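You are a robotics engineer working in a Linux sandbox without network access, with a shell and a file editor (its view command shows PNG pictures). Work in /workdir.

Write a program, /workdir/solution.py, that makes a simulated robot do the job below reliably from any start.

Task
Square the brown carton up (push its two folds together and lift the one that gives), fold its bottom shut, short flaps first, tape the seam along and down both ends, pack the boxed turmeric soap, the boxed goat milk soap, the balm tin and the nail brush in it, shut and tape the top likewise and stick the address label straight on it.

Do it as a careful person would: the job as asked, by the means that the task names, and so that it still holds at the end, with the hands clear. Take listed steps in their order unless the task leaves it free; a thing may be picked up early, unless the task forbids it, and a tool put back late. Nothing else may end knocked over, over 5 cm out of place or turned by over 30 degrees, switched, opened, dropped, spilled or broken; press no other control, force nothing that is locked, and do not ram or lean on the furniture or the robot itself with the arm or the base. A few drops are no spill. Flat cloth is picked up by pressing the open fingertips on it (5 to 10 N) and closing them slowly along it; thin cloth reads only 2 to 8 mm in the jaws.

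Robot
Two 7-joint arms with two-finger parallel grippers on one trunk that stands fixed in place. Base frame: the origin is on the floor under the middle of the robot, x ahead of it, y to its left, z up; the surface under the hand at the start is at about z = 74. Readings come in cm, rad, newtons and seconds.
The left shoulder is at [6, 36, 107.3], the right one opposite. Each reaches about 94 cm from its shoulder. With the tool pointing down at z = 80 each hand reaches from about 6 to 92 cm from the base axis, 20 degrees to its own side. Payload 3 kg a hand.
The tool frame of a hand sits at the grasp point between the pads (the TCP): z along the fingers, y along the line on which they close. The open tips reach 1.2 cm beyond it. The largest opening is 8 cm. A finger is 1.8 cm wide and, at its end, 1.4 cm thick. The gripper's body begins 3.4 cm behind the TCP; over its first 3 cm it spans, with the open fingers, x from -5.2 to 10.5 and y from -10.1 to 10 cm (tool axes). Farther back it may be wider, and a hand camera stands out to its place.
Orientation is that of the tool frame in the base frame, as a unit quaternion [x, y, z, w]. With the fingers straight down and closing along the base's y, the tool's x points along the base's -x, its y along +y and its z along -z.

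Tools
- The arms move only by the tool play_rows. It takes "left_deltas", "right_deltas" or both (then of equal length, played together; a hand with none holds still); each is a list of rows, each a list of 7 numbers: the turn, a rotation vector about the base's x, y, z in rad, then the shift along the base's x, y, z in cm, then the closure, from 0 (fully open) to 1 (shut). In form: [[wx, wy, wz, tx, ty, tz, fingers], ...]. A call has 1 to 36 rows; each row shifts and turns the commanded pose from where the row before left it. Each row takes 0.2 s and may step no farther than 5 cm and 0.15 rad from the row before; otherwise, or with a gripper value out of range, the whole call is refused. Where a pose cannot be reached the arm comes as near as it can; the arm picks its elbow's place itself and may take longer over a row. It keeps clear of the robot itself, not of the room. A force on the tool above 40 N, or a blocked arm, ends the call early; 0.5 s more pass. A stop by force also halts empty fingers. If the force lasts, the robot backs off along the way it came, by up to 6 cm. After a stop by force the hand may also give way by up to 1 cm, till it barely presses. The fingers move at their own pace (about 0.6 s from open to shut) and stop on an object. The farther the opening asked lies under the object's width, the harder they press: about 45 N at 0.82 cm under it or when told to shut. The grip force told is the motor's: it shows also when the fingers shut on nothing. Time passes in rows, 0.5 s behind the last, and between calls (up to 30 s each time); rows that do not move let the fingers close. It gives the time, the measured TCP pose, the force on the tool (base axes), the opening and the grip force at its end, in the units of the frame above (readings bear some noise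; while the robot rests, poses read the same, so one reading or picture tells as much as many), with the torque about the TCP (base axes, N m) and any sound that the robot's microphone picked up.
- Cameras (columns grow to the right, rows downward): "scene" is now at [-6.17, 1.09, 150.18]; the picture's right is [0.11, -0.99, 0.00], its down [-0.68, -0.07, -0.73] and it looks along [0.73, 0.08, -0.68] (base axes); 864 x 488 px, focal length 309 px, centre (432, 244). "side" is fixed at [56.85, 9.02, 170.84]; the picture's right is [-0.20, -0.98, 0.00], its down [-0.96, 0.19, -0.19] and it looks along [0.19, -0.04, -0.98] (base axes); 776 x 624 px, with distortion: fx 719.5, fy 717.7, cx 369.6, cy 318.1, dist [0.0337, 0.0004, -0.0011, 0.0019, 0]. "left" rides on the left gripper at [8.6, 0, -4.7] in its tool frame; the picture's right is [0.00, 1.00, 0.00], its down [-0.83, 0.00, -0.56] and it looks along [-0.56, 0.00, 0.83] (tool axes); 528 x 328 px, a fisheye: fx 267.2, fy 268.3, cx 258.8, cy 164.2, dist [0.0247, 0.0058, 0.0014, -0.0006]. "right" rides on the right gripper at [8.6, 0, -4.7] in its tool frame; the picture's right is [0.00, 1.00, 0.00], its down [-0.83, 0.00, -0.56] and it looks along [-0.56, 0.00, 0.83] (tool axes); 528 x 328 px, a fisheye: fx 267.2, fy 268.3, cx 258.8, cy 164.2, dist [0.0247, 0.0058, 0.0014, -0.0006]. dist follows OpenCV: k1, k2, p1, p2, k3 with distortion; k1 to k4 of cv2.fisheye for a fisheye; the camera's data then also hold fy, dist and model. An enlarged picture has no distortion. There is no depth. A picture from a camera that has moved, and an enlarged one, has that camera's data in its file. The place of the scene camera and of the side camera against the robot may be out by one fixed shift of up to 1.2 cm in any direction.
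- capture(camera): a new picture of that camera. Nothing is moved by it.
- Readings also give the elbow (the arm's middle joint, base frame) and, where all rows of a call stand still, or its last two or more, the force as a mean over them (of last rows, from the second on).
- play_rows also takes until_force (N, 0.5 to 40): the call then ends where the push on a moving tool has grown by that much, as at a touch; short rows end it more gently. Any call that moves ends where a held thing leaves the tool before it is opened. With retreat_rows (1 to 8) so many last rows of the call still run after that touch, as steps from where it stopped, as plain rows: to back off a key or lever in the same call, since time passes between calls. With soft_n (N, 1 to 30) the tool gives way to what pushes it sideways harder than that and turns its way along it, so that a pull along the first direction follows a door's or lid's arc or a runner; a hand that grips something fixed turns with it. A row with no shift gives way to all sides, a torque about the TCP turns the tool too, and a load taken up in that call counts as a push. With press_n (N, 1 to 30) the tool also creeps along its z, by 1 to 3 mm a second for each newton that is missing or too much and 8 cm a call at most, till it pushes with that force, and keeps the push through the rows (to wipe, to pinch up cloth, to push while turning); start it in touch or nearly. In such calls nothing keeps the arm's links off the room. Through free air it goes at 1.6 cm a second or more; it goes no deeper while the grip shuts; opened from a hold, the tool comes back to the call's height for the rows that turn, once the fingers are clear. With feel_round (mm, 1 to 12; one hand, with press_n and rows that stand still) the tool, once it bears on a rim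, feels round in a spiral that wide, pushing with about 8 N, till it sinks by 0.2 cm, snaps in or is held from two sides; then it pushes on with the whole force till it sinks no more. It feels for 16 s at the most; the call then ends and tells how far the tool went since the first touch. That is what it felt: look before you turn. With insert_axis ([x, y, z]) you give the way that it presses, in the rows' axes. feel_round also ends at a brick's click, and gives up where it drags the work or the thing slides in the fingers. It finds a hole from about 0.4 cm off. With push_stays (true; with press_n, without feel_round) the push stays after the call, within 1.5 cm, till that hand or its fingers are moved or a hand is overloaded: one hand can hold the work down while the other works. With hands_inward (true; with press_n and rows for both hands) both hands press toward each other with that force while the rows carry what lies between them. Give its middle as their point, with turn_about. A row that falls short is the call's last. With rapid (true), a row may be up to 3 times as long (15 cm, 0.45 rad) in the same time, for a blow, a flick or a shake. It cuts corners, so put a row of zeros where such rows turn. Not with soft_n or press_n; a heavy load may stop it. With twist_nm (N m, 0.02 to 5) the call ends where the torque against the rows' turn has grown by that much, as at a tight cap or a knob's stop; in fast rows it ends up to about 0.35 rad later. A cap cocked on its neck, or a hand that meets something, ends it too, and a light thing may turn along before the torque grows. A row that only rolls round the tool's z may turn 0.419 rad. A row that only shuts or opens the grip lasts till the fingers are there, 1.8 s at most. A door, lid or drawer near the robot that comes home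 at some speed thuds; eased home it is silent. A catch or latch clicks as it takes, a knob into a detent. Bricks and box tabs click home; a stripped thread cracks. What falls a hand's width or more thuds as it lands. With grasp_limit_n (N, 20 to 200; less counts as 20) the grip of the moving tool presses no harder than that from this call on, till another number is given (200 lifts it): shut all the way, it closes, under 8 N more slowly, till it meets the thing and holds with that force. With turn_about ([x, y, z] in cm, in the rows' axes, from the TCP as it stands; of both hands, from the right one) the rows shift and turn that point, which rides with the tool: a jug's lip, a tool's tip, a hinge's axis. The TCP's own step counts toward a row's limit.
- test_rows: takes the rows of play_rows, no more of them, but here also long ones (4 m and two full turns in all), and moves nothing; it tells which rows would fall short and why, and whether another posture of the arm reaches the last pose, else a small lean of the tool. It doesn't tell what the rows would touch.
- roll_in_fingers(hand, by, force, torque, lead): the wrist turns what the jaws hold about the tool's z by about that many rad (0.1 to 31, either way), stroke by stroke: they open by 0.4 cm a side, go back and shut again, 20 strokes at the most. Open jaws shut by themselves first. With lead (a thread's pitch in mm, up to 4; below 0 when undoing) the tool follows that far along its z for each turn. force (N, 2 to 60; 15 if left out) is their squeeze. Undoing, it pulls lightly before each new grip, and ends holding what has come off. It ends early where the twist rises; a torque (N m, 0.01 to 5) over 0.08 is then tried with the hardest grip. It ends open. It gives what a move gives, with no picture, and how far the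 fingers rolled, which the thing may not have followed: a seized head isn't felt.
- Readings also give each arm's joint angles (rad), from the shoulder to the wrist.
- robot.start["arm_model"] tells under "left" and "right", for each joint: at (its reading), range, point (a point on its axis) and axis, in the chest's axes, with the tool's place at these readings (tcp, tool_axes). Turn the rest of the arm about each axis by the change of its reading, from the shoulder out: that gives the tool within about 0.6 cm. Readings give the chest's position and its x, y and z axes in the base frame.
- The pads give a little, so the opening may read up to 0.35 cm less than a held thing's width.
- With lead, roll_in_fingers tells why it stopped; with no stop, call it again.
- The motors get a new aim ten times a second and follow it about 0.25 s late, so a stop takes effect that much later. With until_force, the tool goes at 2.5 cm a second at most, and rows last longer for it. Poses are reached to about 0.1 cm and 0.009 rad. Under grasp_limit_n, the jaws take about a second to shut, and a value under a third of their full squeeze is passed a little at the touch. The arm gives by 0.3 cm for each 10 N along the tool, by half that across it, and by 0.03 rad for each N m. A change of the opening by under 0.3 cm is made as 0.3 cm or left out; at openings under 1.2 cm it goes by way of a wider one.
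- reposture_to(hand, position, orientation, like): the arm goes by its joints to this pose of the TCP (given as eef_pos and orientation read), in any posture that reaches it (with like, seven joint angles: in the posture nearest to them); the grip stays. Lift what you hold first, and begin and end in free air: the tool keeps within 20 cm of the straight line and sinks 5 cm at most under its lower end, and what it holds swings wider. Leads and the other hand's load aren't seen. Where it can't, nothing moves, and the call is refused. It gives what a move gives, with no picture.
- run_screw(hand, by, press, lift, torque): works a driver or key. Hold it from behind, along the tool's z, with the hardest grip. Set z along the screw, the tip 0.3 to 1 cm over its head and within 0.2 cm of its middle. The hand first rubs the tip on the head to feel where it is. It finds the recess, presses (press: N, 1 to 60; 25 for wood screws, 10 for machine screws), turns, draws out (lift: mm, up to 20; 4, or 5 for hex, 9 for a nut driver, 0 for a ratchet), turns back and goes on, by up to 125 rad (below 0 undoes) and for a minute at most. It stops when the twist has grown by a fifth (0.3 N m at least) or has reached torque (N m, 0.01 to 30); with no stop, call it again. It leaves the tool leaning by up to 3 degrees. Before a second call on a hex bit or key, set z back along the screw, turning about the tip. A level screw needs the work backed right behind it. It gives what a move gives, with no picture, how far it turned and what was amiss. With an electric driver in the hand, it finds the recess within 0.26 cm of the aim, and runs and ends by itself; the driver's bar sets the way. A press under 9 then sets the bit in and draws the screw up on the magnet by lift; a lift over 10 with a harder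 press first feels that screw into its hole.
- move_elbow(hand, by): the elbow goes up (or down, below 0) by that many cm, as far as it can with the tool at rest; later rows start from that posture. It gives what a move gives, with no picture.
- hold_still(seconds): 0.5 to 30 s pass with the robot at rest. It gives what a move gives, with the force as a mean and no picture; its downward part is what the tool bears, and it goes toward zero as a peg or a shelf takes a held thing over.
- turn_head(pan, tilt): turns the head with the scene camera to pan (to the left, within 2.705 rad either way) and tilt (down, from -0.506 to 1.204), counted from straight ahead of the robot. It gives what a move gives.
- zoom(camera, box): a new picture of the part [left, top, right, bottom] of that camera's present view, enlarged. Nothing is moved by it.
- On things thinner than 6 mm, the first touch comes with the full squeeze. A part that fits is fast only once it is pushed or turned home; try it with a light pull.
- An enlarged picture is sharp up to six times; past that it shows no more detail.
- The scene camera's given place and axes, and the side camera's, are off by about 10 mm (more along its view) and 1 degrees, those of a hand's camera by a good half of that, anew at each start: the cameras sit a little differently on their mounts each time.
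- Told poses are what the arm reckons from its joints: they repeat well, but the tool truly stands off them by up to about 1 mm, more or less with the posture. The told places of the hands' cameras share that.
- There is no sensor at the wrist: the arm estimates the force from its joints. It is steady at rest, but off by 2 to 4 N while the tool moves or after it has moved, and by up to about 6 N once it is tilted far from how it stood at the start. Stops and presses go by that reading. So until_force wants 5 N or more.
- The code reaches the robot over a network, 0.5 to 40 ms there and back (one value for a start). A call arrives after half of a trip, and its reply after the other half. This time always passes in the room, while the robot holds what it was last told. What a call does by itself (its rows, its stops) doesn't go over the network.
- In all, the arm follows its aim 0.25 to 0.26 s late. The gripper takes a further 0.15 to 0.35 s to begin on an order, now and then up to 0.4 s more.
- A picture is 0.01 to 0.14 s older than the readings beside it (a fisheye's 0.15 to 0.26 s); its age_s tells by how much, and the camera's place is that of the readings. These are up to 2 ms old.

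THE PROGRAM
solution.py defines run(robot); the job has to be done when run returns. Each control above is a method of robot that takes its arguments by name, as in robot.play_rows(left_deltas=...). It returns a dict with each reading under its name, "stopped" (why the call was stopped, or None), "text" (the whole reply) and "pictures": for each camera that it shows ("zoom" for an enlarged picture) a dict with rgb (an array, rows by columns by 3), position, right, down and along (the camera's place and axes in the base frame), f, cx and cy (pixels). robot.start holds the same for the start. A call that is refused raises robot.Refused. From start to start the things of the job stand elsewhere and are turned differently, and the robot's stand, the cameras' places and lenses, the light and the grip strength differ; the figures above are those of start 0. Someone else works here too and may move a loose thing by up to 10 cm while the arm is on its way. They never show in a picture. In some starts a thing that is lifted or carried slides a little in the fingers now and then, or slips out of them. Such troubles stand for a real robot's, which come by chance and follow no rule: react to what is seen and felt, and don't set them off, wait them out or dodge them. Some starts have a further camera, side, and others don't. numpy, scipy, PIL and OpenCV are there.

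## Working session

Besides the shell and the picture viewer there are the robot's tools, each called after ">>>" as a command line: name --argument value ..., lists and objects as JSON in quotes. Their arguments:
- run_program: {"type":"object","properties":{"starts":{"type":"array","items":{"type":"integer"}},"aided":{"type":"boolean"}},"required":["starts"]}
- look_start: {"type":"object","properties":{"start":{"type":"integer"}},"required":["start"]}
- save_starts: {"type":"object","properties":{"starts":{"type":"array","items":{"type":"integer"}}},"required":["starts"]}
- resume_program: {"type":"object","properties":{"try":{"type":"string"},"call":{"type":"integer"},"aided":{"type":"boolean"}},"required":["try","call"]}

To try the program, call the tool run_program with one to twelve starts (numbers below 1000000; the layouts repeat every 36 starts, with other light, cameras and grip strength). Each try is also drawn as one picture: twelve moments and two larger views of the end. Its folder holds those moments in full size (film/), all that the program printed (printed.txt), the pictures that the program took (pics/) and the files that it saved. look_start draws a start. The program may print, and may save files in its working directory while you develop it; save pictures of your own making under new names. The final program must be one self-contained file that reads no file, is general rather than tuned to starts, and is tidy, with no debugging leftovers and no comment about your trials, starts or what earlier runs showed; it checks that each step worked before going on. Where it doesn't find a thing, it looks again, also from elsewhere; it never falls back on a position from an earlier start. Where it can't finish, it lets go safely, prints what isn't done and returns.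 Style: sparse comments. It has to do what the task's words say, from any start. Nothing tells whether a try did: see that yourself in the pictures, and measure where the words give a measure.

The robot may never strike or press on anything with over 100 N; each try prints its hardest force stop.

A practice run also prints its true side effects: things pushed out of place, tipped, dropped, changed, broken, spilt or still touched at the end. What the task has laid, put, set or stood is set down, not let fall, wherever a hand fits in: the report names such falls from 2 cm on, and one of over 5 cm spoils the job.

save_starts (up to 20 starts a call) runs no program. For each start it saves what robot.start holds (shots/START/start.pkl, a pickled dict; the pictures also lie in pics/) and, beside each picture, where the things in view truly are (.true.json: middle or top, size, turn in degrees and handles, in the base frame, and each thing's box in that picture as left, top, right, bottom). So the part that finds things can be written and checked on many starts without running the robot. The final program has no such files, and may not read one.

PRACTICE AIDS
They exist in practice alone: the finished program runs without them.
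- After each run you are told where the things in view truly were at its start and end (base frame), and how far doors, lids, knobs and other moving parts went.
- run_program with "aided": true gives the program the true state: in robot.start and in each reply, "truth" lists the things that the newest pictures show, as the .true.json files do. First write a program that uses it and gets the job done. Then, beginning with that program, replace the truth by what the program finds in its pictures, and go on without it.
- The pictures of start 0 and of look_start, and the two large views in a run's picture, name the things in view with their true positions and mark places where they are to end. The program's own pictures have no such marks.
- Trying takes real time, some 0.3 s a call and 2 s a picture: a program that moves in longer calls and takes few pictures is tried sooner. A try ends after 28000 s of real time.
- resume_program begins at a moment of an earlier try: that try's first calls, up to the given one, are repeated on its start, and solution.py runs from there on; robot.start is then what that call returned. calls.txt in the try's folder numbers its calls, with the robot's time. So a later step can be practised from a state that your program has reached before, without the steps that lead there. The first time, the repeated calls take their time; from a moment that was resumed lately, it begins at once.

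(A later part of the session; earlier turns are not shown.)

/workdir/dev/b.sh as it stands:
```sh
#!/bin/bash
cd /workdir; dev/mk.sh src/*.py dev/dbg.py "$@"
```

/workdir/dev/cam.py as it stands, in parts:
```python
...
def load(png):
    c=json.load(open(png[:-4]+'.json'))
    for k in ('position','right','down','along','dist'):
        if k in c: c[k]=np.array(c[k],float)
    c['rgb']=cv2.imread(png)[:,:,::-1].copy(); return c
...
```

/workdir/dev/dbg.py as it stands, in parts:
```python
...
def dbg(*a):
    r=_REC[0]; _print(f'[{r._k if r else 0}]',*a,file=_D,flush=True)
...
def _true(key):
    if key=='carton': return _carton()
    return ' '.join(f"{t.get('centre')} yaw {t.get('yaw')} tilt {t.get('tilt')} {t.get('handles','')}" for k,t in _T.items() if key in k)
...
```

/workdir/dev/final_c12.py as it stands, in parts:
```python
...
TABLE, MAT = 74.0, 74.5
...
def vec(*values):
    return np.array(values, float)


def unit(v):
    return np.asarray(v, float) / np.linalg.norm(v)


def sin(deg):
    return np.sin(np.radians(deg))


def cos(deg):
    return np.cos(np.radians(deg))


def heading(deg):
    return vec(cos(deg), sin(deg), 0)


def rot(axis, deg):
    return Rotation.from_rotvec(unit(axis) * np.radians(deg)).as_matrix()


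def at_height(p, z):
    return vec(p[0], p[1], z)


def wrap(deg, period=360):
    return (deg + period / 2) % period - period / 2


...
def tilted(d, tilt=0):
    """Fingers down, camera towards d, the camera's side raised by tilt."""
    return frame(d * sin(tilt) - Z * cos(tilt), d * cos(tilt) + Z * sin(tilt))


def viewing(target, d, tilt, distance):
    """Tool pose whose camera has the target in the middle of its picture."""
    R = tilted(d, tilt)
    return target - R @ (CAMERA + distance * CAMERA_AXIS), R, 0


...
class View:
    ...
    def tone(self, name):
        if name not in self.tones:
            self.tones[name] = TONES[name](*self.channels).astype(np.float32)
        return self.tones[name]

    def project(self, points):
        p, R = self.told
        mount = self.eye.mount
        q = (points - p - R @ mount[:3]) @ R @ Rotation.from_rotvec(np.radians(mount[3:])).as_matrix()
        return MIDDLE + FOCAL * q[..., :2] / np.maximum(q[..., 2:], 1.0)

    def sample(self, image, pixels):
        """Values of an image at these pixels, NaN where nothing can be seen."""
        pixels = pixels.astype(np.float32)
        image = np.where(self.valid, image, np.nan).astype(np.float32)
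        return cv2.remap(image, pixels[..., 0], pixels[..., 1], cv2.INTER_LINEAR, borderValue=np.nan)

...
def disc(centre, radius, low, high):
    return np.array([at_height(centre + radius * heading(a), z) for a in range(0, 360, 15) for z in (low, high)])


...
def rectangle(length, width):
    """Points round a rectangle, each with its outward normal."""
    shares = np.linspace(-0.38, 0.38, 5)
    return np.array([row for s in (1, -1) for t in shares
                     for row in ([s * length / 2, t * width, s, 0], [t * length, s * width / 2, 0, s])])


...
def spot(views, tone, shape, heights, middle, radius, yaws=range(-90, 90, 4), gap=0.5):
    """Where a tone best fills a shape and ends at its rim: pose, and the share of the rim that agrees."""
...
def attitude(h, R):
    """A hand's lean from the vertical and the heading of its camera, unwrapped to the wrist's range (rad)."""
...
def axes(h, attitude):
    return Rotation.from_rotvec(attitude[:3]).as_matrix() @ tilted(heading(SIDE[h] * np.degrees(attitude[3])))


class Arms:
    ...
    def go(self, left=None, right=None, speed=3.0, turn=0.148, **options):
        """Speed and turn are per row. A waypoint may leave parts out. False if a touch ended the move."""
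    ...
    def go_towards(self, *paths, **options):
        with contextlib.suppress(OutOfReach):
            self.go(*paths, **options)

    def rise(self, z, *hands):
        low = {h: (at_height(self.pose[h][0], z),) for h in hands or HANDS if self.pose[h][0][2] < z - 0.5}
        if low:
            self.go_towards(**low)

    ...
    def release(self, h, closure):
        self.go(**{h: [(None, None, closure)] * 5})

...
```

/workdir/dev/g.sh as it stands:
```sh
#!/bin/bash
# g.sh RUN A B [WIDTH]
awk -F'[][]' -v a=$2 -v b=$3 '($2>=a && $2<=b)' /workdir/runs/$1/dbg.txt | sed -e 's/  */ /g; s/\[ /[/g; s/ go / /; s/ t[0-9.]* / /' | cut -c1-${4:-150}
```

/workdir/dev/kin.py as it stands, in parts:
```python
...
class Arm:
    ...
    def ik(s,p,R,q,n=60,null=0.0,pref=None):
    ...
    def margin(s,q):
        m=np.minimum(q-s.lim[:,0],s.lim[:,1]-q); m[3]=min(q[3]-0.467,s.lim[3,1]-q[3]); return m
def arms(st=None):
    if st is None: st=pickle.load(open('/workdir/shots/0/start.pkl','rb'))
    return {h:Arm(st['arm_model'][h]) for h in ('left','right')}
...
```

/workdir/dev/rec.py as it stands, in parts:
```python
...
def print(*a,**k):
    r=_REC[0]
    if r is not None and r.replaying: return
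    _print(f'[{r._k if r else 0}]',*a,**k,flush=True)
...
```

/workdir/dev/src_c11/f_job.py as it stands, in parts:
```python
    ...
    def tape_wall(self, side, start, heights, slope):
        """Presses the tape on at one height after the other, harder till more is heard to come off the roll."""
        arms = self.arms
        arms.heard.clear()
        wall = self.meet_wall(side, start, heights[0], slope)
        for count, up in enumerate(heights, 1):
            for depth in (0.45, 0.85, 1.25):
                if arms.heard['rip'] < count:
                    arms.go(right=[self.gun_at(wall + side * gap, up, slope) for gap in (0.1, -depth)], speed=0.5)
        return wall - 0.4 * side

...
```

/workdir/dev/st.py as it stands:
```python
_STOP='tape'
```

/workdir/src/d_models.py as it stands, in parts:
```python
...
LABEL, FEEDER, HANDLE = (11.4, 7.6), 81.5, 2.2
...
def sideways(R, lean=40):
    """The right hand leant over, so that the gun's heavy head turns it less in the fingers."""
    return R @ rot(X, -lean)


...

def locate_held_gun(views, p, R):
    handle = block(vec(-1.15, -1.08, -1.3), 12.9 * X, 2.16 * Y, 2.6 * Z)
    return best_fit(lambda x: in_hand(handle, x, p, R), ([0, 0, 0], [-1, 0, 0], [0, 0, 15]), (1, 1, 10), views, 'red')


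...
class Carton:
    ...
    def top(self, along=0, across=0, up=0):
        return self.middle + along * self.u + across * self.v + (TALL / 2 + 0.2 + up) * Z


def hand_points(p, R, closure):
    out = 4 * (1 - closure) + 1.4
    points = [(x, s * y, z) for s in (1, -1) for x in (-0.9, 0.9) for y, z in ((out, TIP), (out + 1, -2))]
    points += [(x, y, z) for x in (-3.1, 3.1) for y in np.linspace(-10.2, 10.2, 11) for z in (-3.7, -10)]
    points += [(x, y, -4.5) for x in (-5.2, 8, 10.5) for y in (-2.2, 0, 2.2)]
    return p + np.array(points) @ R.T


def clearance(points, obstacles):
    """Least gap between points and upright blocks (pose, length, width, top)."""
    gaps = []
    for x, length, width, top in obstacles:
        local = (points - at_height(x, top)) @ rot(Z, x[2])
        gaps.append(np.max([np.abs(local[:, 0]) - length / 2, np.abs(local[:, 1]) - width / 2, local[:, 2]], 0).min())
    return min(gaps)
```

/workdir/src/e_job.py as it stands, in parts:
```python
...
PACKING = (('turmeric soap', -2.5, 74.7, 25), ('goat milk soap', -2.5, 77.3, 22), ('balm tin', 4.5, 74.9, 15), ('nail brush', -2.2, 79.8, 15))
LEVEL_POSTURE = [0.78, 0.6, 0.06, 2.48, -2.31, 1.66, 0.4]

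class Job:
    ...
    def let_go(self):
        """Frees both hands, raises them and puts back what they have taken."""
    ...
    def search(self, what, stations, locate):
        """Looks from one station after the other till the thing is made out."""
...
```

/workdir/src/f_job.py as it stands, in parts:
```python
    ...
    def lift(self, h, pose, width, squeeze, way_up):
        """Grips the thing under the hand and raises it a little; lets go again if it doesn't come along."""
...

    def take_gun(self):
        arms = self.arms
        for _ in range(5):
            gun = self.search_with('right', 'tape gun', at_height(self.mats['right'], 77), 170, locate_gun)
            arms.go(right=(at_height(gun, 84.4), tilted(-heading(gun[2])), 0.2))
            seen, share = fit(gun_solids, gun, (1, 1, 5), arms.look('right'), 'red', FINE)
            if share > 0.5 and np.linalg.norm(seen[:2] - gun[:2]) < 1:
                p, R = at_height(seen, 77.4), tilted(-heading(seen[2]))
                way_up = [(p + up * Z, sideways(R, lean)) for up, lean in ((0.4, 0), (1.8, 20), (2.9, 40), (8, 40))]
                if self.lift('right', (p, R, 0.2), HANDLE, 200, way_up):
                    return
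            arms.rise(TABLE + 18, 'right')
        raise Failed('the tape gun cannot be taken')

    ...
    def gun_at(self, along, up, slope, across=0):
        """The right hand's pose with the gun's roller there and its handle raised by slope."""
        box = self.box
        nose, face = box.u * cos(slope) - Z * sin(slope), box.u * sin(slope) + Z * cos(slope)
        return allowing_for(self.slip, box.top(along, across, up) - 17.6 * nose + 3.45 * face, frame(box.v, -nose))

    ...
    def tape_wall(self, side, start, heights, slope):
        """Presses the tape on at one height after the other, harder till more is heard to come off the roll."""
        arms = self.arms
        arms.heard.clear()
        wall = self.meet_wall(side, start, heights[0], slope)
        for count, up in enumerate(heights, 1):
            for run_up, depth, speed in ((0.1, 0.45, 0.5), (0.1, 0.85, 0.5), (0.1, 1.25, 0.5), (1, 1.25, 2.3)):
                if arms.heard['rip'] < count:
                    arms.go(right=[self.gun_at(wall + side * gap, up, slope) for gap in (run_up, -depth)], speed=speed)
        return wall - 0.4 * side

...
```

```bash
cd /workdir; dev/g.sh 094_start145 148 260 175 | head -130
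```

```text
[148] SEE find_box:732 standing [66.09 -4.27 -17.11 90.64 77.88 74.54 50.72 51.01] 0.88 | TRUE mid [66.1 -4.2 86.4] front [68.4, 3.1, 86.4] yaw 163.0 tilt 90 th 89.5 kB51 kT1 
[148] DONE fold_long_flaps 220.3
[149] take_gun:1104 r [72.77 -33.66 95.85] F[0 -1 0] w8.0 M[0.2 0. -0.3]
[151] SEE take_gun:1104 gun [68.41 -36.28 5.42] 0.99 | TRUE [71.8, -34.1, 77.4] yaw 5.0 tilt 0 [[62.6, -36.7, 77.4]]
[152] take_gun:1105 r [68.46 -36.3 84.46] F[0 0 1] w6.4 M[0.2 0.4 -0.1]
[154] FIT take_gun:1106 [68.28 -36.2 5.52] 0.91
[155] lift:1070 r [68.28 -36.19 77.44] F[0 -1 2] w6.4
[156] lift:1072 r [68.27 -36.19 77.42] F[0 -1 2] w2.2
[157] lift:1075 r [68.24 -36.15 85.39] F[0 0 -3] w2.2
[158] fetch_gun:1122 r [79.74 -22.5 96.5 ] F[0 0 -3] w2.2 M[-0.1 0.6 -0. ]
[159] find_box:732 l [68.72 4.14 107.33] F[1 1 0] w0.0 e27
[161] SEE find_box:732 standing [66.09 -4.27 -17.01 90.56 75.61 72.93 50.87 50.59] 0.88 | TRUE mid [66.1 -4.2 86.4] front [68.4, 3.1, 86.4] yaw 163.0 tilt 90 th 89.5 kB51 fB51
[162] fetch_gun:1125 l [72.06 -7.68 109.32] F[3 3 -1] w8.0 e26
[163] fetch_gun:1125 l [72.42 -8.85 109.48] F[3 2 0] w8.0 e26
[165] SEE held_gun [-0.22 0.18 1.8 ] 0.81 | TRUE [5.72 0.02 -0.15] [-3.68 1.72 0.13] 79.0 92
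[166] lay_strip:1180 l [63.36 -3.41 101.02] F[2 0 0] w8.0 e22
[167] lay_strip:1181 l [63.35 -3.58 92.9 ] F[-1 3 20] w7.8 e19
[168] lay_strip:1182 r [87.18 -10.91 103.93] F[0 0 -3] w2.2 M[-0.1 0.5 -0.1]
[169] meet_wall:1142 r [85.95 -10.51 103.88] F[0 1 -2] w2.2 M[-0.1 0.3 0. ]
[170] meet_wall:1142 r [85.72 -10.44 103.94] F[0 1 -3] w2.2 M[-0. 0.5 0.1]
[171] meet_wall:1142 r [85.45 -10.36 103.92] F[0 0 -2] w2.2 M[-0.1 0.5 -0.1]
[172] meet_wall:1142 r [85.2 -10.28 103.89] F[0 0 -3] w2.2 M[-0. 0.4 -0.1]
[173] meet_wall:1142 r [84.93 -10.25 103.92] F[0 0 -3] w2.2 M[-0. 0.6 0. ]
[174] meet_wall:1142 r [84.75 -10.14 103.88] F[0 1 -2] w2.2 M[-0.2 0.4 -0. ]
[175] meet_wall:1142 r [84.6 -10.1 103.88] F[2 0 -3] w2.2 M[0. 0.1 -0. ]
[176] tape_wall:1156 r [84.17 -10.04 103.96] F[2 -1 -3] w2.23 M[-0.1 0.1 -0.1]
[177] tape_wall:1156 r [83.76 -9.95 103.91] F[3 0 -3] w2.27 M[-0.3 -0. -0.3]
[178] tape_wall:1156 r [83.4 -9.86 103.92] F[2 0 -2] w2.31 M[-0.1 0. -0. ]
[179] tape_wall:1156 r [83.39 -9.79 103.9 ] F[4 -1 -3] w2.32 M[-0.1 -0.1 0.2] >> heard: rip
[180] tape_wall:1156 r [84.2 -10.06 105.42] F[4 -1 -4] w2.23 M[-0. -0.2 -0.1]
[181] tape_wall:1156 r [83.82 -9.94 105.47] F[4 -1 -3] w2.27 M[-0.1 -0.2 0. ]
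[182] tape_wall:1156 r [83.47 -9.79 105.41] F[5 -1 -3] w2.31 M[-0.2 -0.2 0.1]
[183] tape_wall:1156 r [83.39 -9.74 105.34] F[3 -1 -4] w2.33 M[0. -0.1 0. ]
[184] tape_wall:1156 r [84.21 -10.05 107.18] F[4 1 -3] w2.23 M[-0.2 -0. 0.1]
[185] tape_wall:1156 r [83.83 -9.9 107.09] F[4 -1 -4] w2.27 M[-0.1 0. 0.2]
[186] tape_wall:1156 r [83.36 -9.73 107.15] F[4 -1 -3] w2.33 M[-0. -0.2 -0.1]
[187] tape_wall:1156 r [83.41 -9.71 107.09] F[4 0 -4] w2.33 M[0.1 -0.2 -0.1]
[188] lay_strip:1188 r [77.96 -8.15 111.97] F[1 0 -2] w2.2 M[-0.2 0.6 0. ]
[189] lay_strip:1190 r [77.95 -8.11 111.71] F[0 0 -2] w2.2 M[-0. 0.5 0.1]
[190] lay_strip:1190 r [77.99 -8.14 111.59] F[0 0 -3] w2.2 M[-0. 0.6 0. ]
[191] lay_strip:1190 r [77.95 -8.13 111.57] F[0 0 1] w2.2 M[-0.2 0.6 0.1] >> heard: snap, rip
[192] lay_strip:1190 r [78. -8.12 111.56] F[0 0 4] w2.2 M[-0. 0.7 0.1]
[193] roll:1162 r [76.78 -7.67 111.56] F[1 -1 5] w2.2 M[0. 0.4 0.1] >> heard: rip
[194] roll:1162 r [75.65 -7.34 111.57] F[1 -1 6] w2.2 M[0.1 0.6 0.1]
[195] roll:1162 r [74.4 -6.98 111.56] F[2 0 5] w2.2 M[0.3 0.4 0.1] >> heard: rip
[196] lay_strip:1194 l [63.3 -3.44 94.91] F[2 1 -1] w8.0 e20
[197] lay_strip:1195 l [65.98 4.99 96.95] F[2 0 0] w4.0 e32
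[198] lay_strip:1195 l [67.29 6.65 96.98] F[3 0 0] w4.0 e35
[199] lay_strip:1195 l [67.73 1.14 94.41] F[3 2 -1] w4.0 e33
[200] lay_strip:1196 l [67.74 1.09 92.88] F[-2 3 14] w4.03 e33
[201] roll:1162 r [73.45 -6.62 111.56] F[1 1 7] w2.2 M[0.1 0.5 0. ]
[202] roll:1162 r [68.81 -5.2 111.64] F[0 0 8] w2.2 M[-0. 0.6 -0.1] >> heard: rip
[203] roll:1162 r [63.17 -3.57 111.62] F[0 0 6] w2.2 M[0. 0.3 -0.1] >> heard: rip
[204] roll:1162 r [56.99 -1.69 111.19] F[1 0 4] w2.2 M[-0.1 0.2 0. ] >> heard: rip, rip
[205] roll:1162 r [51.59 -0.07 110.53] F[0 0 4] w2.2 M[-0. 0.3 0. ] >> heard: rip
[206] lay_strip:1199 r [39.91 3.54 102.65] F[-1 1 -2] w2.22 M[0.2 1. -0.2] >> heard: rip, rip
[207] meet_wall:1142 r [40.17 3.54 101.94] F[-3 1 -2] w2.25 M[0.1 1.1 0. ]
[208] meet_wall:1142 r [40.4 3.52 101.97] F[-3 1 -2] w2.28 M[0.1 1. -0. ]
[209] meet_wall:1142 r [40.66 3.35 101.95] F[-4 0 -2] w2.33 M[0.1 1. -0.1]
[210] meet_wall:1142 r [40.87 3.33 101.89] F[-4 1 -2] w2.36 M[0. 1. -0.1]
[211] meet_wall:1142 r [41.09 3.27 101.94] F[-4 1 -3] w2.4 M[0.1 1.1 -0.2] >> heard: rip
[212] meet_wall:1142 r [41.35 3.2 101.95] F[-4 1 -2] w2.44 M[0.1 1. -0.1]
[213] meet_wall:1142 r [41.56 3.11 101.98] F[-4 1 -3] w2.48 M[0.2 1.1 -0. ]
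[214] meet_wall:1142 r [41.82 2.99 101.9 ] F[-5 1 -3] w2.52 M[0.2 1.2 -0.1]
[215] meet_wall:1142 r [42.03 2.97 101.92] F[-4 1 -3] w2.55 M[0.2 1.1 -0.1]
[216] meet_wall:1142 r [42.31 2.91 101.9 ] F[-4 1 -3] w2.6 M[0.3 1.2 0. ]
[217] meet_wall:1142 r [42.53 2.79 101.94] F[-4 1 -3] w2.64 M[0.2 1.2 -0.1]
[217] MISHAP the tape gun does not meet the wall
```

View /workdir/runs/090_start143/film.png

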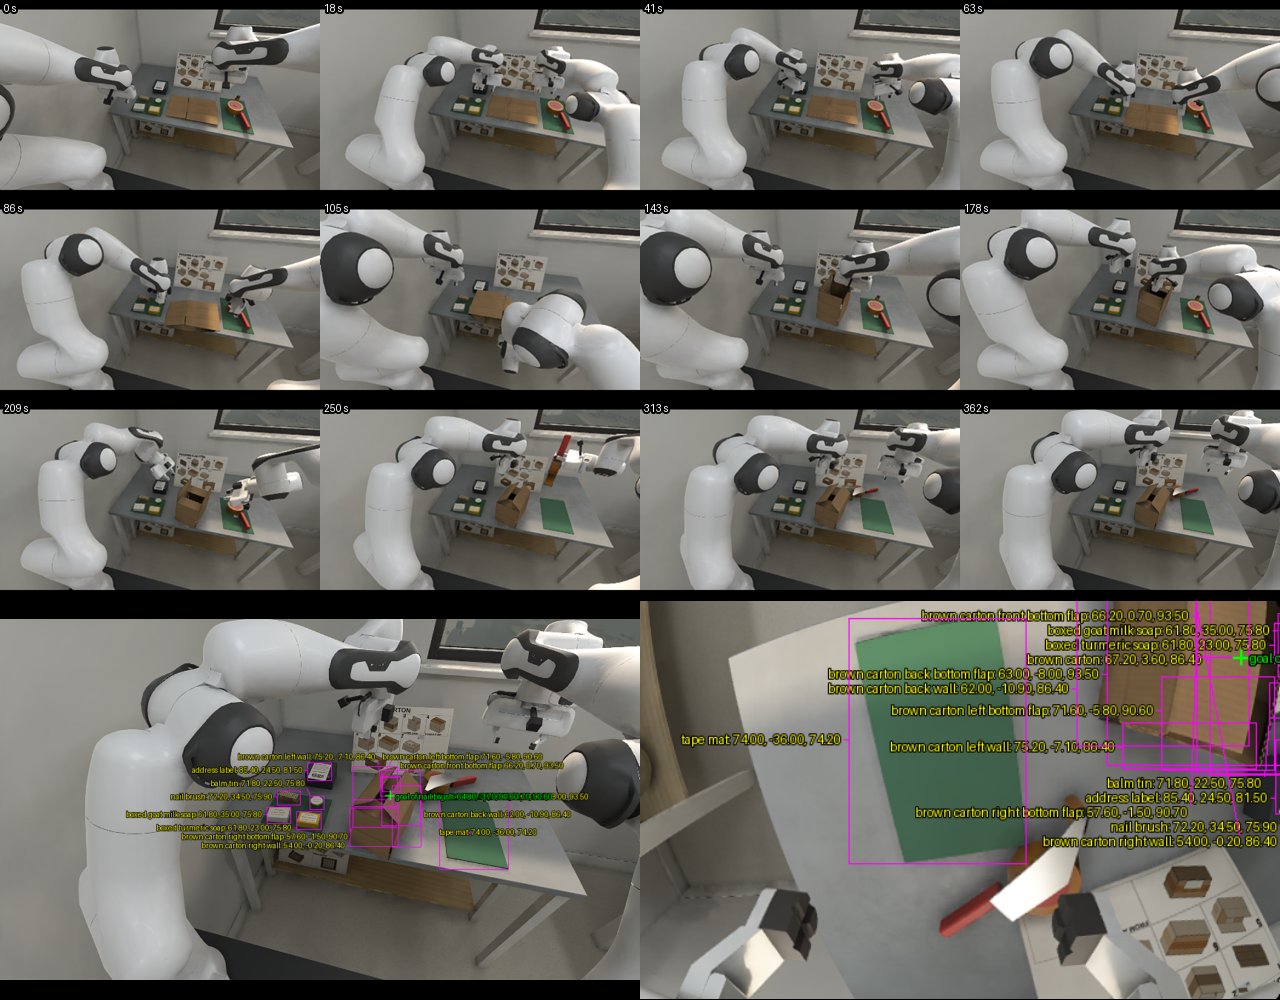

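```bash
cd /workdir; ls runs/092_start143 runs/093_start143 runs/093_start143/pics | head -40; cat runs/093_start143/printed.txt | head -20; python3 - <<'E'
import json,glob
f=sorted(glob.glob('/workdir/shots/0/pics/*side*.true.json'))[0]
d=json.load(open(f))
for t in (d if isinstance(d,list) else d.get('things',d)):
    if 'carton' not in t['name']: print({k:v for k,v in t.items() if k!='box'})
E
```

```text
runs/092_start143:
calls.txt
film
film.png
pics
printed.txt
solution.py

runs/093_start143:
calls.txt
film
film.png
pics
printed.txt
solution.py

runs/093_start143/pics:
200_scene.json
200_scene.png
202_scene.json
202_scene.png
204_scene.json
204_scene.png
206_scene.json
206_scene.png
208_scene.json
208_scene.png
262.7 [ 78.27 -25.05 116.08] [ 0.9  0.9 -3.3] [-0.05  0.17 -0.25] 2.21 25.9 None [-0.26  0.47  0.2   1.62  1.61  1.33  1.04] [-3.48  1.69  0.06] 90
263.9 [ 79.43 -22.05 115.62] [ 1.3  0.  -2.8] [-0.03  0.25 -0.19] 2.21 25.7 None [-0.22  0.5   0.21  1.58  1.63  1.28  1.04] [-3.52  1.72  0.08] 90
265.1 [ 80.65 -19.13 115.19] [ 0.6  0.6 -3.7] [-0.03  0.16 -0.18] 2.21 25.7 None [-0.18  0.55  0.23  1.53  1.64  1.22  1.05] [-3.49  1.71  0.05] 90
266.2 [ 81.82 -16.17 114.76] [ 1.2  1.8 -3.2] [-0.04  0.15 -0.28] 2.21 26.1 None [-0.14  0.59  0.25  1.47  1.65  1.16  1.05] [-3.46  1.73  0.11] 90
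a thing slipped out of the fingers
268.1 [ 83.05 -13.18 114.29] [1.1 1.4 0.2] [ 0.07  0.15 -0.26] 0.0 16.7 stopped in row 3 (right hand): the held thing left the tool; the commanded pose is now the measured one [-0.09  0.65  0.26  1.4   1.64  1.11  1.06]
{'name': 'boxed turmeric soap', 'centre': [63.1, 23.0, 75.8], 'size': [8.0, 5.6, 2.6], 'yaw': -92.0, 'tilt': 0, 'foot_top_z': [74.5, 77.1]}
{'name': 'boxed goat milk soap', 'centre': [64.0, 35.0, 75.8], 'size': [8.0, 5.6, 2.6], 'yaw': -87.0, 'tilt': 0, 'foot_top_z': [74.5, 77.1]}
{'name': 'balm tin', 'centre': [73.1, 21.8, 75.8], 'size': [5.4, 5.4, 2.6], 'yaw': -94.0, 'tilt': 0, 'foot_top_z': [74.5, 77.1]}
{'name': 'nail brush', 'centre': [74.4, 33.7, 75.9], 'size': [9.2, 3.6, 2.9], 'yaw': -100.0, 'tilt': 0, 'foot_top_z': [74.5, 77.4]}
{'name': 'address label', 'centre': [84.7, 22.2, 81.5], 'size': [7.6, 11.4, 0.0], 'yaw': -94.0, 'tilt': 0, 'foot_top_z': [81.4, 81.6]}
{'name': 'goods mat', 'centre': [68.8, 28.6, 74.2], 'size': [24.0, 19.0, 0.5], 'yaw': -94.0, 'tilt': 0, 'foot_top_z': [74.0, 74.5]}
{'name': 'red tape gun', 'centre': [73.5, -39.4, 77.4], 'size': [30.7, 12.5, 5.8], 'yaw': 19.0, 'tilt': 0, 'foot_top_z': [74.5, 80.3], 'handles': [[65.2, -44.0, 77.4]]}
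```

```bash
cd /workdir; cat > dev/t.py <<'E'
import sys,glob; sys.path.insert(0,'/workdir/dev')
for f in sorted(glob.glob('/workdir/src/[a-d]_*.py')): exec(compile(open(f).read(),f,'exec'))
import kin
np.set_printoptions(precision=1, suppress=True, linewidth=170)
A=kin.arms()['right']; S=vec(6,-36,107.3)
print(A.lim.T)
q0=np.array([0.1,0.6,0,1.9,0,0.6,0.1])
def maxx(y,z,hd,tilt):
    R=tilted(heading(hd),tilt); q=q0
    q,_=A.ik(vec(65,y,z),tilted(-X),q,n=100,null=.1)
    a0=attitude('right',tilted(-X)); a1=attitude('right',R)
    for s in np.linspace(0,1,12): q,e=A.ik(vec(65,y,z),axes('right',a0+s*(a1-a0)),q,n=25,null=.15)
    if e>.3: return None
    for x in np.arange(66,110,1.):
        q,e=A.ik(vec(x,y,z),R,q,n=25,null=.1)
        if e>.3 or A.margin(q)[3]<0: return x-1,round(np.linalg.norm(vec(x-1,y,z)-21*R[:,2]-S),1)
for y,z in ((-25,77),(-45,77),(-36,104)):
  for tilt in (0,25,45):
    print(y,z,tilt,[(hd,maxx(y,z,hd,tilt)) for hd in (20,0,-20,-60,-90,-135,180,120,90,65)])
E
python3 dev/t.py 2>&1 | sed 's/np.float64//g; s/((/(/g; s/), (/, /g'; grep -n "DONE fold_long" runs/091_*/dbg.txt
```

```text
[[-2.9 -1.7 -2.9  0.1 -2.9 -0.6 -3.6]
 [ 2.9  1.7  2.9  3.   2.9  3.1  2.1]]
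-25 77 0 [(20, (85.0, 80.3)), 0, (85.0, 80.3)), -20, (85.0, 80.3)), -60, (85.0, 80.3)), -90, (85.0, 80.3)), -135, (85.0, 80.3)), 180, (85.0, 80.3)), 120, (85.0, 80.3)), 90, (85.0, 80.3)), 65, (85.0, 80.3)))]
-25 77 25 [(20, (92.0, 78.9)), 0, (92.0, 78.7)), -20, (91.0, 78.7)), -60, (88.0, 80.6)), -90, (83.0, 80.3)), -135, (77.0, 80.0)), 180, (76.0, 80.4)), 120, (81.0, 80.3)), 90, (85.0, 79.8)), 65, (88.0, 79.1)))]
-25 77 45 [(20, None, 0, None, -20, (94.0, 77.3)), -60, (88.0, 79.8)), -90, (80.0, 79.9)), -135, (70.0, 79.1)), 180, (68.0, 79.2)), 120, (77.0, 80.0)), 90, (84.0, 79.6)), 65, (90.0, 79.3)))]
-45 77 0 [(20, (85.0, 80.1)), 0, (85.0, 80.1)), -20, (85.0, 80.1)), -60, (85.0, 80.1)), -90, (85.0, 80.1)), -135, (85.0, 80.1)), 180, (85.0, 80.1)), 120, (85.0, 80.1)), 90, (85.0, 80.1)), 65, (85.0, 80.1)))]
-45 77 25 [(20, (91.0, 78.4)), 0, (92.0, 78.5)), -20, (92.0, 78.7)), -60, (89.0, 79.4)), -90, (85.0, 79.8)), -135, (79.0, 80.1)), 180, (76.0, 80.2)), 120, (79.0, 80.0)), 90, (83.0, 79.8)), 65, (87.0, 79.9)))]
-45 77 45 [(20, None, 0, None, -20, None, -60, (91.0, 79.2)), -90, (84.0, 79.7)), -135, (74.0, 80.0)), 180, (68.0, 78.9)), 120, (74.0, 80.0)), 90, (81.0, 80.2)), 65, (87.0, 79.5)))]
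-36 104 0 [(20, (84.0, 80.0)), 0, (84.0, 80.0)), -20, (84.0, 80.0)), -60, (84.0, 80.0)), -90, (84.0, 80.0)), -135, (84.0, 80.0)), 180, (84.0, 80.0)), 120, (84.0, 80.0)), 90, (84.0, 80.0)), 65, (84.0, 80.0)))]
-36 104 25 [(20, None, 0, (93.0, 79.7)), -20, (93.0, 80.3)), -60, (89.0, 80.5)), -90, (84.0, 80.1)), -135, (77.0, 79.1)), 180, (74.0, 78.5)), 120, (79.0, 79.4)), 90, (84.0, 80.1)), 65, (88.0, 80.2)))]
-36 104 45 [(20, None, 0, (98.0, 78.0)), -20, (97.0, 78.1)), -60, (92.0, 80.5)), -90, (84.0, 80.2)), -135, (72.0, 78.1)), 180, (67.0, 76.7)), 120, (75.0, 78.4)), 90, (84.0, 80.2)), 65, (90.0, 79.7)))]
runs/091_start143/dbg.txt:105:[148] DONE fold_long_flaps 220.4
runs/091_start145/dbg.txt:105:[148] DONE fold_long_flaps 220.3
runs/091_start151/dbg.txt:102:[145] DONE fold_long_flaps 223.4
```

```bash
cd /workdir; python3 - <<'E'
import re
p='src/f_job.py'; s=open(p).read()
s=s.replace("""            for run_up, depth, speed in ((0.1, 0.45, 0.5), (0.1, 0.85, 0.5), (0.1, 1.25, 0.5), (1, 1.25, 2.3)):
                if arms.heard['rip'] < count:
                    arms.go(right=[self.gun_at(wall + side * gap, up, slope) for gap in (run_up, -depth)], speed=speed)
""","""            for depth in (0.45, 0.85, 1.25):
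                if arms.heard['rip'] < count:
                    arms.go(right=[self.gun_at(wall + side * gap, up, slope) for gap in (0.1, -depth)], speed=0.5)
""")
s=s.replace('''    def take_gun(self):
''','''    def find_fallen_gun(self):
        middle = vec(self.edge + 27, self.place[1] - 24, TABLE + 3)
        stations = [{'right': viewing(middle + vec(x, y, 0), heading(yaw), tilt, 42)}
                    for x, y, yaw, tilt in ((2, 0, 200, 15), (-8, 0, 250, 10), (8, 8, 230, 5), (0, -15, 160, 15))]
        return self.search('tape gun', stations, lambda views: locate_fallen_gun(views, middle))

    def drag_gun(self, roll):
        """Draws the gun by its roll towards the free strip between the carton and the mat."""
        arms, way = self.arms, at_height(self.box.top(-2, -19), roll[2]) - roll
        R = tilted(unit(at_height(roll - SHOULDER, 0)), 20)
        arms.go(right=(roll + 14 * Z, R, 1))
        arms.go_towards(right=(roll - 1.5 * Z,), speed=0.6, until_force=8)
        p = arms.pose['right'][0] - 0.1 * Z
        arms.go(right=(p + way * min(12 / np.linalg.norm(way), 1),), speed=0.6)

    def dangle_gun(self, p, R, upper):
        """Lifts the gun by its handle's end, turns it as it hangs and lays it on its mat, the roll upward."""
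        arms, nose = self.arms, at_height(self.mats['right'], MAT) + 8 * X
        arms.go(right=[(p + 14 * Z, R, 0.3), (p + 5 * Z,)])
        if not self.lift('right', (p, R, 0.3), HANDLE, 20, [(p + 6 * Z,)]):
            return
        del self.taken['right']
        d = X * np.sign(R[:, 0] @ upper)
        arms.go(right=[((p + nose) / 2 + 25 * Z,), (nose + 35 * Z, tilted(unit(at_height(R[:, 0], 0))))], speed=1.5)
        arms.go(right=(None, rot(Y, -20) @ tilted(d)), turn=0.1)
        arms.go(right=(nose + 31.5 * Z - 4 * X,), speed=1)
        path = [(nose + 29.6 * (Z * cos(a) - X * sin(a)) + 2.9 * sin(a) * Z, rot(Y, a / 4.5 - 20) @ tilted(d)) for a in range(20, 91, 10)]
        arms.go(right=path, speed=1.2)
        arms.release('right', 0.3)

    def recover_gun(self):
        x = self.find_fallen_gun()
        ahead = heading(x[2])
        end = at_height(x, TABLE + 3.2) - 10.2 * ahead
        for tilt, d in itertools.product((0, 25), (-ahead * x[3], ahead * x[3])):
            R = tilted(d, tilt)
            room = clearance(hand_points(end, R, 0.3), [(self.box.x, 24, 17, self.box.height + 13)])
            if room > 1 and np.linalg.norm(end - 21 * R[:, 2] - SHOULDER) < 78 and 0 < attitude('right', R)[3] < 5.1:
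                return self.dangle_gun(end, R, ahead * x[3])
        self.drag_gun(at_height(x, TABLE + 7) + 7.1 * ahead + 2.7 * x[3] * heading(x[2] + 90))

    def take_gun(self):
''')
open(p,'w').write(s)
p='src/e_job.py'; s=open(p).read()
s=s.replace("LEVEL_POSTURE =","SHOULDER = vec(6, -36, 107.3)\nLEVEL_POSTURE =")
open(p,'w').write(s)
p='src/d_models.py'; s=open(p).read()
s=s.replace('''def locate_held_gun(''','''def locate_fallen_gun(views, middle):
    """Its grip point and heading, and whether its roll is up (1) or down (-1)."""
    bar, share = spot(views, 'red', rectangle(12, 2.6), [TABLE + 4], middle, 30, range(0, 180, 6), 1)

    def filled(tone, yaw, side, radius):
        roll = at_height(bar, 0) + 12.4 * heading(yaw) + 2.7 * side * heading(yaw + 90)
        ring = disc(roll, radius, TABLE + 4, TABLE + 5.5)[None]
        return np.nansum([view.sample(view.tone(tone), view.project(ring)) for view in views]) / ring[..., 0].size

    yaw = max(bar[2], bar[2] + 180, key=lambda yaw: filled('brown', yaw, 1, 4) + filled('brown', yaw, -1, 4))
    return vec(*(bar + 5.3 * heading(yaw))[:2], yaw, 1 if filled('red', yaw, 1, 2.5) > 0.6 else -1), share


def locate_held_gun(''')
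open(p,'w').write(s)
E
cat > dev/drop.py <<'E'
_lf=locate_fallen_gun
def _tg():
    t=_T.get('red tape gun')
    if not t or 'handles' not in t: return None
    C,H=np.array(t['centre']),np.array(t['handles'][0]); d=C-H; side=1 if t['tilt']<90 else -1
    yaw=np.degrees(np.arctan2(d[1],d[0]))-side*10.4
    return vec(*(H+5.65*heading(yaw))[:2],yaw,side)
def locate_fallen_gun(views,*a):
    x,q=_lf(views,*a); t=_tg(); dbg('FALLEN',x,'%.2f'%q,'| TRUE',t,_true('tape gun'))
    return (x,q) if not _TRUTH else (t,1) if t is not None else (x,0)
def _drops(self):
    arms=self.arms
    for kind in _DROPS:
        self.slip=np.zeros(3); self.take_gun(); low=TABLE+5-self.box.top()[2]
        path=[self.gun_at(15,low,55,-17),self.gun_at(15,low,90,-13.5),self.gun_at(15,(low-4.3)/2,96,-7),self.gun_at(15,-4.3,102)]
        if kind<4: arms.go(right=path[:kind+1],speed=2)
        elif kind==4: arms.go(right=[(vec(64,-36,88),sideways(tilted(-X))),self.gun_at(-11,-2,55,-14)],speed=2.5)
        try: arms.release('right',0.5)
        except Failed as e: dbg('rel',e)
        self.lost['right']=self.taken.pop('right'); arms.rise(TABLE+32,'right')
        dbg('DROPPED',kind)
        for k in range(5):
            try:
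                self.recover_gun()
            except Failed as e: dbg('FAIL',e); self.let_go()
            arms.rise(TABLE+20,'right'); x=self.find_fallen_gun()
            if x[3]>0 and np.linalg.norm(x[:2]-self.mats['right'][:2])<15 and abs(wrap(x[2]))<40: break
        else: break
    raise _End
class _End(BaseException): pass
_drops.__name__='tape'; Job.tape=_drops
_run=run
def run(robot):
    try: _run(robot)
    except _End: pass
E
echo "_TRUTH=True; _DROPS=[1,0,2,3,4]" > dev/st.py; dev/b.sh dev/st.py dev/drop.py @091_start151 145
```

```text
(no output)
```

>>> resume_program --try "091_start151" --call 145 --aided true

```text
start 151: the program ran to its end; ended at 365 s after 63 calls; force stops 0; side effects: none; picture: runs/095_start151/film.png
truly, at the start (base frame, cm): brown carton middle [68.8, -0.1, 74.2], turned -81.0 degrees; boxed turmeric soap middle [62.3, 24.5, 75.8], turned -90.0 degrees; brown carton inside top [64.7, -0.7, 81.8], turned -81.0 degrees; boxed goat milk soap middle [62.9, 36.5, 75.8], turned -86.0 degrees; balm tin middle [72.2, 23.5, 75.8], turned -93.0 degrees; nail brush middle [73.3, 35.5, 75.9], turned -99.0 degrees; address label middle [84.9, 23.3, 81.5], turned -97.0 degrees; brown carton left bottom flap middle [60.2, 2.2, 74.8], turned to 0.0 degrees (shut 90.0, open 0.0); brown carton front bottom flap middle [60.3, -1.4, 74.2], turned to 0.0 degrees (shut 90.0, open 0.0); brown carton back bottom flap middle [62.6, -16.2, 75.1], turned to 0.0 degrees (shut 90.0, open 0.0); brown carton left wall middle [68.3, 3.4, 74.8], turned to 2.0 degrees (shut 90.0, open 0.0); goods mat middle [67.8, 30.2, 74.2], turned -93.0 degrees; brown carton back wall middle [71.1, -14.9, 75.1], turned to 178.0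 degrees (shut 90.0, open 0.0); brown carton left top flap middle [76.5, 4.7, 74.8], turned to 0.0 degrees (shut 90.0, open 0.0); brown carton front top flap middle [77.4, 1.2, 74.2], turned to 0.0 degrees (shut 90.0, open 0.0); brown carton back top flap middle [79.7, -13.6, 75.1], turned to 0.0 degrees (shut 90.0, open 0.0)
truly, at the end (base frame, cm): brown carton middle [68.7, 3.7, 86.4], turned 164.0 degrees; boxed turmeric soap middle [62.3, 24.5, 75.8], turned -90.0 degrees; brown carton inside top [66.6, -3.7, 90.6], turned 164.0 degrees; boxed goat milk soap middle [62.9, 36.5, 75.8], turned -86.0 degrees; balm tin middle [72.2, 23.5, 75.8], turned -93.0 degrees; nail brush middle [73.3, 35.5, 75.9], turned -99.0 degrees; address label middle [84.9, 23.3, 81.5], turned -97.0 degrees; brown carton front bottom flap middle [67.9, 0.8, 93.6], turned to 51.3 degrees (shut 90.0, open 0.0); brown carton back bottom flap middle [64.8, -8.1, 93.6], turned to 50.5 degrees (shut 90.0, open 0.0); brown carton left bottom flap middle [73.5, -5.6, 90.6], turned to 93.4 degrees (shut 90.0, open 0.0); brown carton right bottom flap middle [59.2, -1.7, 90.7], turned to 92.5 degrees (shut 90.0, open 0.0); brown carton left wall middle [77.1, -6.7, 86.4], turned to 88.1 degrees (shut 90.0, open 0.0); brown carton right wall middle [55.6, -0.6, 86.4], turned to 88.1 degrees (shut 90.0, open 0.0); brown carton back wall middle [64.0, -11.0, 86.4], turned to 91.9 degrees (shut 90.0, open 0.0); brown carton front top flap middle [68.7, 3.6, 77.8], turned to 1.4 degrees (shut 90.0, open 0.0); brown carton left top flap middle [77.1, -6.7, 78.2], turned to 0.0 degrees (shut 90.0, open 0.0)
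truly, parts that move: brown carton left bottom flap turns from 90 (shut) to 0 (open) degrees: 0 at the start, 0 to 158.8 on the way, 93.4 at the end; brown carton front bottom flap turns from 90 (shut) to 0 (open) degrees: 0 at the start, 0 to 90.5 on the way, 51.3 at the end; brown carton back bottom flap turns from 90 (shut) to 0 (open) degrees: 0 at the start, -1.9 to 89.5 on the way, 50.5 at the end; brown carton left wall turns from 90 (shut) to 0 (open) degrees: 2 at the start, 2 to 135 on the way, 88.1 at the end; brown carton back wall turns from 90 (shut) to 0 (open) degrees: 178 at the start, 45 to 178 on the way, 91.9 at the end; brown carton left top flap turns from 90 (shut) to 0 (open) degrees: 0 at the start, 0 to 0 on the way, 0 at the end; brown carton front top flap turns from 90 (shut) to 0 (open) degrees: 0 at the start, 0 to 1.7 on the way, 1.4 at the end; brown carton back top flap turns from 90 (shut) to 0 (open) degrees: 0 at the start, 0 to 1.4 on the way, 0.2 at the end
```

```bash
cd /workdir; dev/g.sh 095_start151 146 260 170 | cut -c1-170
```

```text
[146] take_gun:1159 r [75.42 -39.49 95.84] F[1 1 1] w7.99 M[-0.2 0.2 0. ]
[148] SEE take_gun:1159 gun [71.28 -42.45 8.31] 0.99 | TRUE [74.3, -40.2, 77.4] yaw 8.0 tilt 0 [[65.4, -43.3, 77.4]]
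[149] take_gun:1160 r [71.35 -42.5 84.45] F[0 0 -1] w6.4 M[0. 0. -0.]
[151] FIT take_gun:1161 [71.32 -42.44 8.3 ] 0.78
[152] lift:1084 r [71.33 -42.48 77.4 ] F[1 1 0] w6.4
[153] lift:1086 r [71.31 -42.48 77.36] F[0 1 1] w2.2
[154] lift:1089 r [71.3 -42.47 85.36] F[0 1 -6] w2.2
[155] _drops:1585 r [80.14 -22.3 96.54] F[-3 1 -7] w2.2
[156] _drops:1587 r [80.16 -22.27 96.58] F[-2 0 -2] w4.0
[157] _drops:1589 r [80.18 -22.25 105.91] F[-3 0 -3] w4.0
[157] DROPPED 1
[158] find_fallen_gun:1119 r [75.88 -30.38 109.75] F[0 1 0] w7.99 M[-0.3 -0. 0.4]
[160] FALLEN [74.46 -19.54 156. -1. ] 1.02 | TRUE [74.16 -21.11 176.06 -1. ] [70.8, -19.2, 78.9] yaw 166.0 tilt 90 [[79.8, -21.5, 77.2]]
[161] dangle_gun:1133 r [84.29 -21.71 82.25] F[-1 0 0] w5.6 M[0. 0.1 0.3]
[162] lift:1084 r [84.31 -21.76 77.41] F[0 0 3] w5.6
[163] lift:1086 r [84.21 -21.73 77.39] F[0 1 1] w3.51
[164] lift:1095 r [84.26 -21.77 77.3 ] F[0 0 1] w5.61
[165] _drops:1595 r [84.24 -21.83 94.08] F[-1 1 -1] w5.61
[166] find_fallen_gun:1119 r [75.87 -30.37 109.98] F[0 1 0] w7.99 M[-0.3 0.1 0.1]
[168] FALLEN [74.26 -19.06 162. -1. ] 1.02 | TRUE [74.15 -20.89 179.93 -1. ] [70.6, -19.2, 78.9] yaw 170.0 tilt 90 [[79.8, -20.9, 77.2]]
[169] find_fallen_gun:1119 r [76. -30.54 109.92] F[-1 0 0] w7.99 M[-0.2 -0. 0.1]
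[171] FALLEN [74.26 -19.06 162. -1. ] 1.02 | TRUE [74.15 -20.89 179.93 -1. ] [70.6, -19.2, 78.9] yaw 170.0 tilt 90 [[79.8, -20.9, 77.2]]
[172] drag_gun:1125 r [66.96 -18.24 94.9 ] F[-2 -1 1] w0.0 M[0.1 -0.1 0.2]
[173] drag_gun:1126 r [67.08 -18.22 89.15] F[-1 0 1] w0.0 M[0.2 -0.2 0.2] >> stopped in row 12 (right hand): the force on the tool changed by as much as was asked; the co
[174] drag_gun:1128 r [59.06 -21.88 88.94] F[0 0 0] w0.0 M[-0.1 0.1 0.2]
[175] _drops:1595 r [59.06 -21.91 93.95] F[-2 0 -1] w0.0
[176] find_fallen_gun:1119 r [75.77 -30.61 109.92] F[0 0 1] w7.99 M[-0.1 0.2 0.1]
[178] FALLEN [74.26 -19.56 162. -1. ] 1.01 | TRUE [74.05 -20.99 179.93 -1. ] [70.5, -19.3, 78.9] yaw 169.0 tilt 90 [[79.7, -21.0, 77.2]]
[179] find_fallen_gun:1119 r [75.97 -30.53 109.96] F[-1 0 -1] w7.99 M[-0. 0. 0.]
[181] FALLEN [74.26 -19.56 162. -1. ] 1.01 | TRUE [74.05 -20.99 179.93 -1. ] [70.5, -19.3, 78.9] yaw 169.0 tilt 90 [[79.7, -21.0, 77.2]]
[182] drag_gun:1125 r [67. -18.18 94.95] F[0 0 0] w0.0 M[-0.1 0. 0.1]
[183] drag_gun:1126 r [67.02 -18.27 89.09] F[-3 0 1] w0.0 M[0.1 -0.1 0.1] >> stopped in row 12 (right hand): the force on the tool changed by as much as was asked; the co
[184] drag_gun:1128 r [59.22 -21.76 88.95] F[-1 1 -1] w0.0 M[0. -0.1 0.2]
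[185] _drops:1595 r [59.25 -21.71 93.89] F[-1 0 -1] w0.0
[186] find_fallen_gun:1119 r [75.93 -30.48 110.02] F[0 -1 1] w7.99 M[-0.2 -0.1 0. ]
[188] FALLEN [74.26 -19.56 162. -1. ] 1.02 | TRUE [73.95 -21.1 178. -1. ] [70.5, -19.3, 78.9] yaw 168.0 tilt 90 [[79.6, -21.3, 77.2]]
[189] find_fallen_gun:1119 r [76.07 -30.51 109.83] F[0 0 0] w7.99 M[-0.2 0. 0.2]
[191] FALLEN [74.26 -19.56 162. -1. ] 1.02 | TRUE [73.95 -21.1 178. -1. ] [70.5, -19.3, 78.9] yaw 168.0 tilt 90 [[79.6, -21.3, 77.2]]
[192] drag_gun:1125 r [67.06 -18.23 95.07] F[-1 -1 0] w0.0 M[-0. -0. 0.2]
[193] drag_gun:1126 r [67.06 -18.22 89.02] F[0 0 0] w0.0 M[0.3 0. 0.1] >> stopped in row 12 (right hand): the force on the tool changed by as much as was asked; the comma
[194] drag_gun:1128 r [59.21 -21.83 88.83] F[-1 0 -1] w0.0 M[0. 0.1 0.4]
[195] _drops:1595 r [59.22 -21.95 93.92] F[-1 1 -1] w0.0
[196] find_fallen_gun:1119 r [76.01 -30.54 109.93] F[1 0 -1] w7.99 M[-0.1 0.1 0. ]
[198] FALLEN [74.26 -19.56 162. -1. ] 1.02 | TRUE [73.95 -21.1 178. -1. ] [70.5, -19.3, 78.9] yaw 168.0 tilt 90 [[79.6, -21.3, 77.2]]
[199] find_fallen_gun:1119 r [75.97 -30.47 109.92] F[1 0 0] w7.99 M[-0.2 0.2 0. ]
[201] FALLEN [74.26 -19.56 162. -1. ] 1.02 | TRUE [73.95 -21.1 178. -1. ] [70.5, -19.3, 78.9] yaw 168.0 tilt 90 [[79.6, -21.3, 77.2]]
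[202] drag_gun:1125 r [66.92 -18.02 94.9 ] F[-2 1 0] w0.0 M[-0.3 -0. 0.2]
[203] drag_gun:1126 r [67.02 -18.01 89.02] F[-2 0 1] w0.0 M[0.2 -0.1 0.2] >> stopped in row 12 (right hand): the force on the tool changed by as much as was asked; the co
[204] drag_gun:1128 r [59.2 -21.65 88.88] F[0 0 0] w0.0 M[0. 0.1 0.1]
[205] _drops:1595 r [59.13 -21.61 93.89] F[-1 0 -1] w0.0
[206] find_fallen_gun:1119 r [75.91 -30.64 109.86] F[1 0 0] w7.97 M[-0.1 0.3 0. ]
[208] FALLEN [74.46 -19.54 156. -1. ] 1.02 | TRUE [73.86 -21.24 177.41 -1. ] [70.4, -19.4, 78.9] yaw 167.0 tilt 90 [[79.5, -21.5, 77.2]]
```

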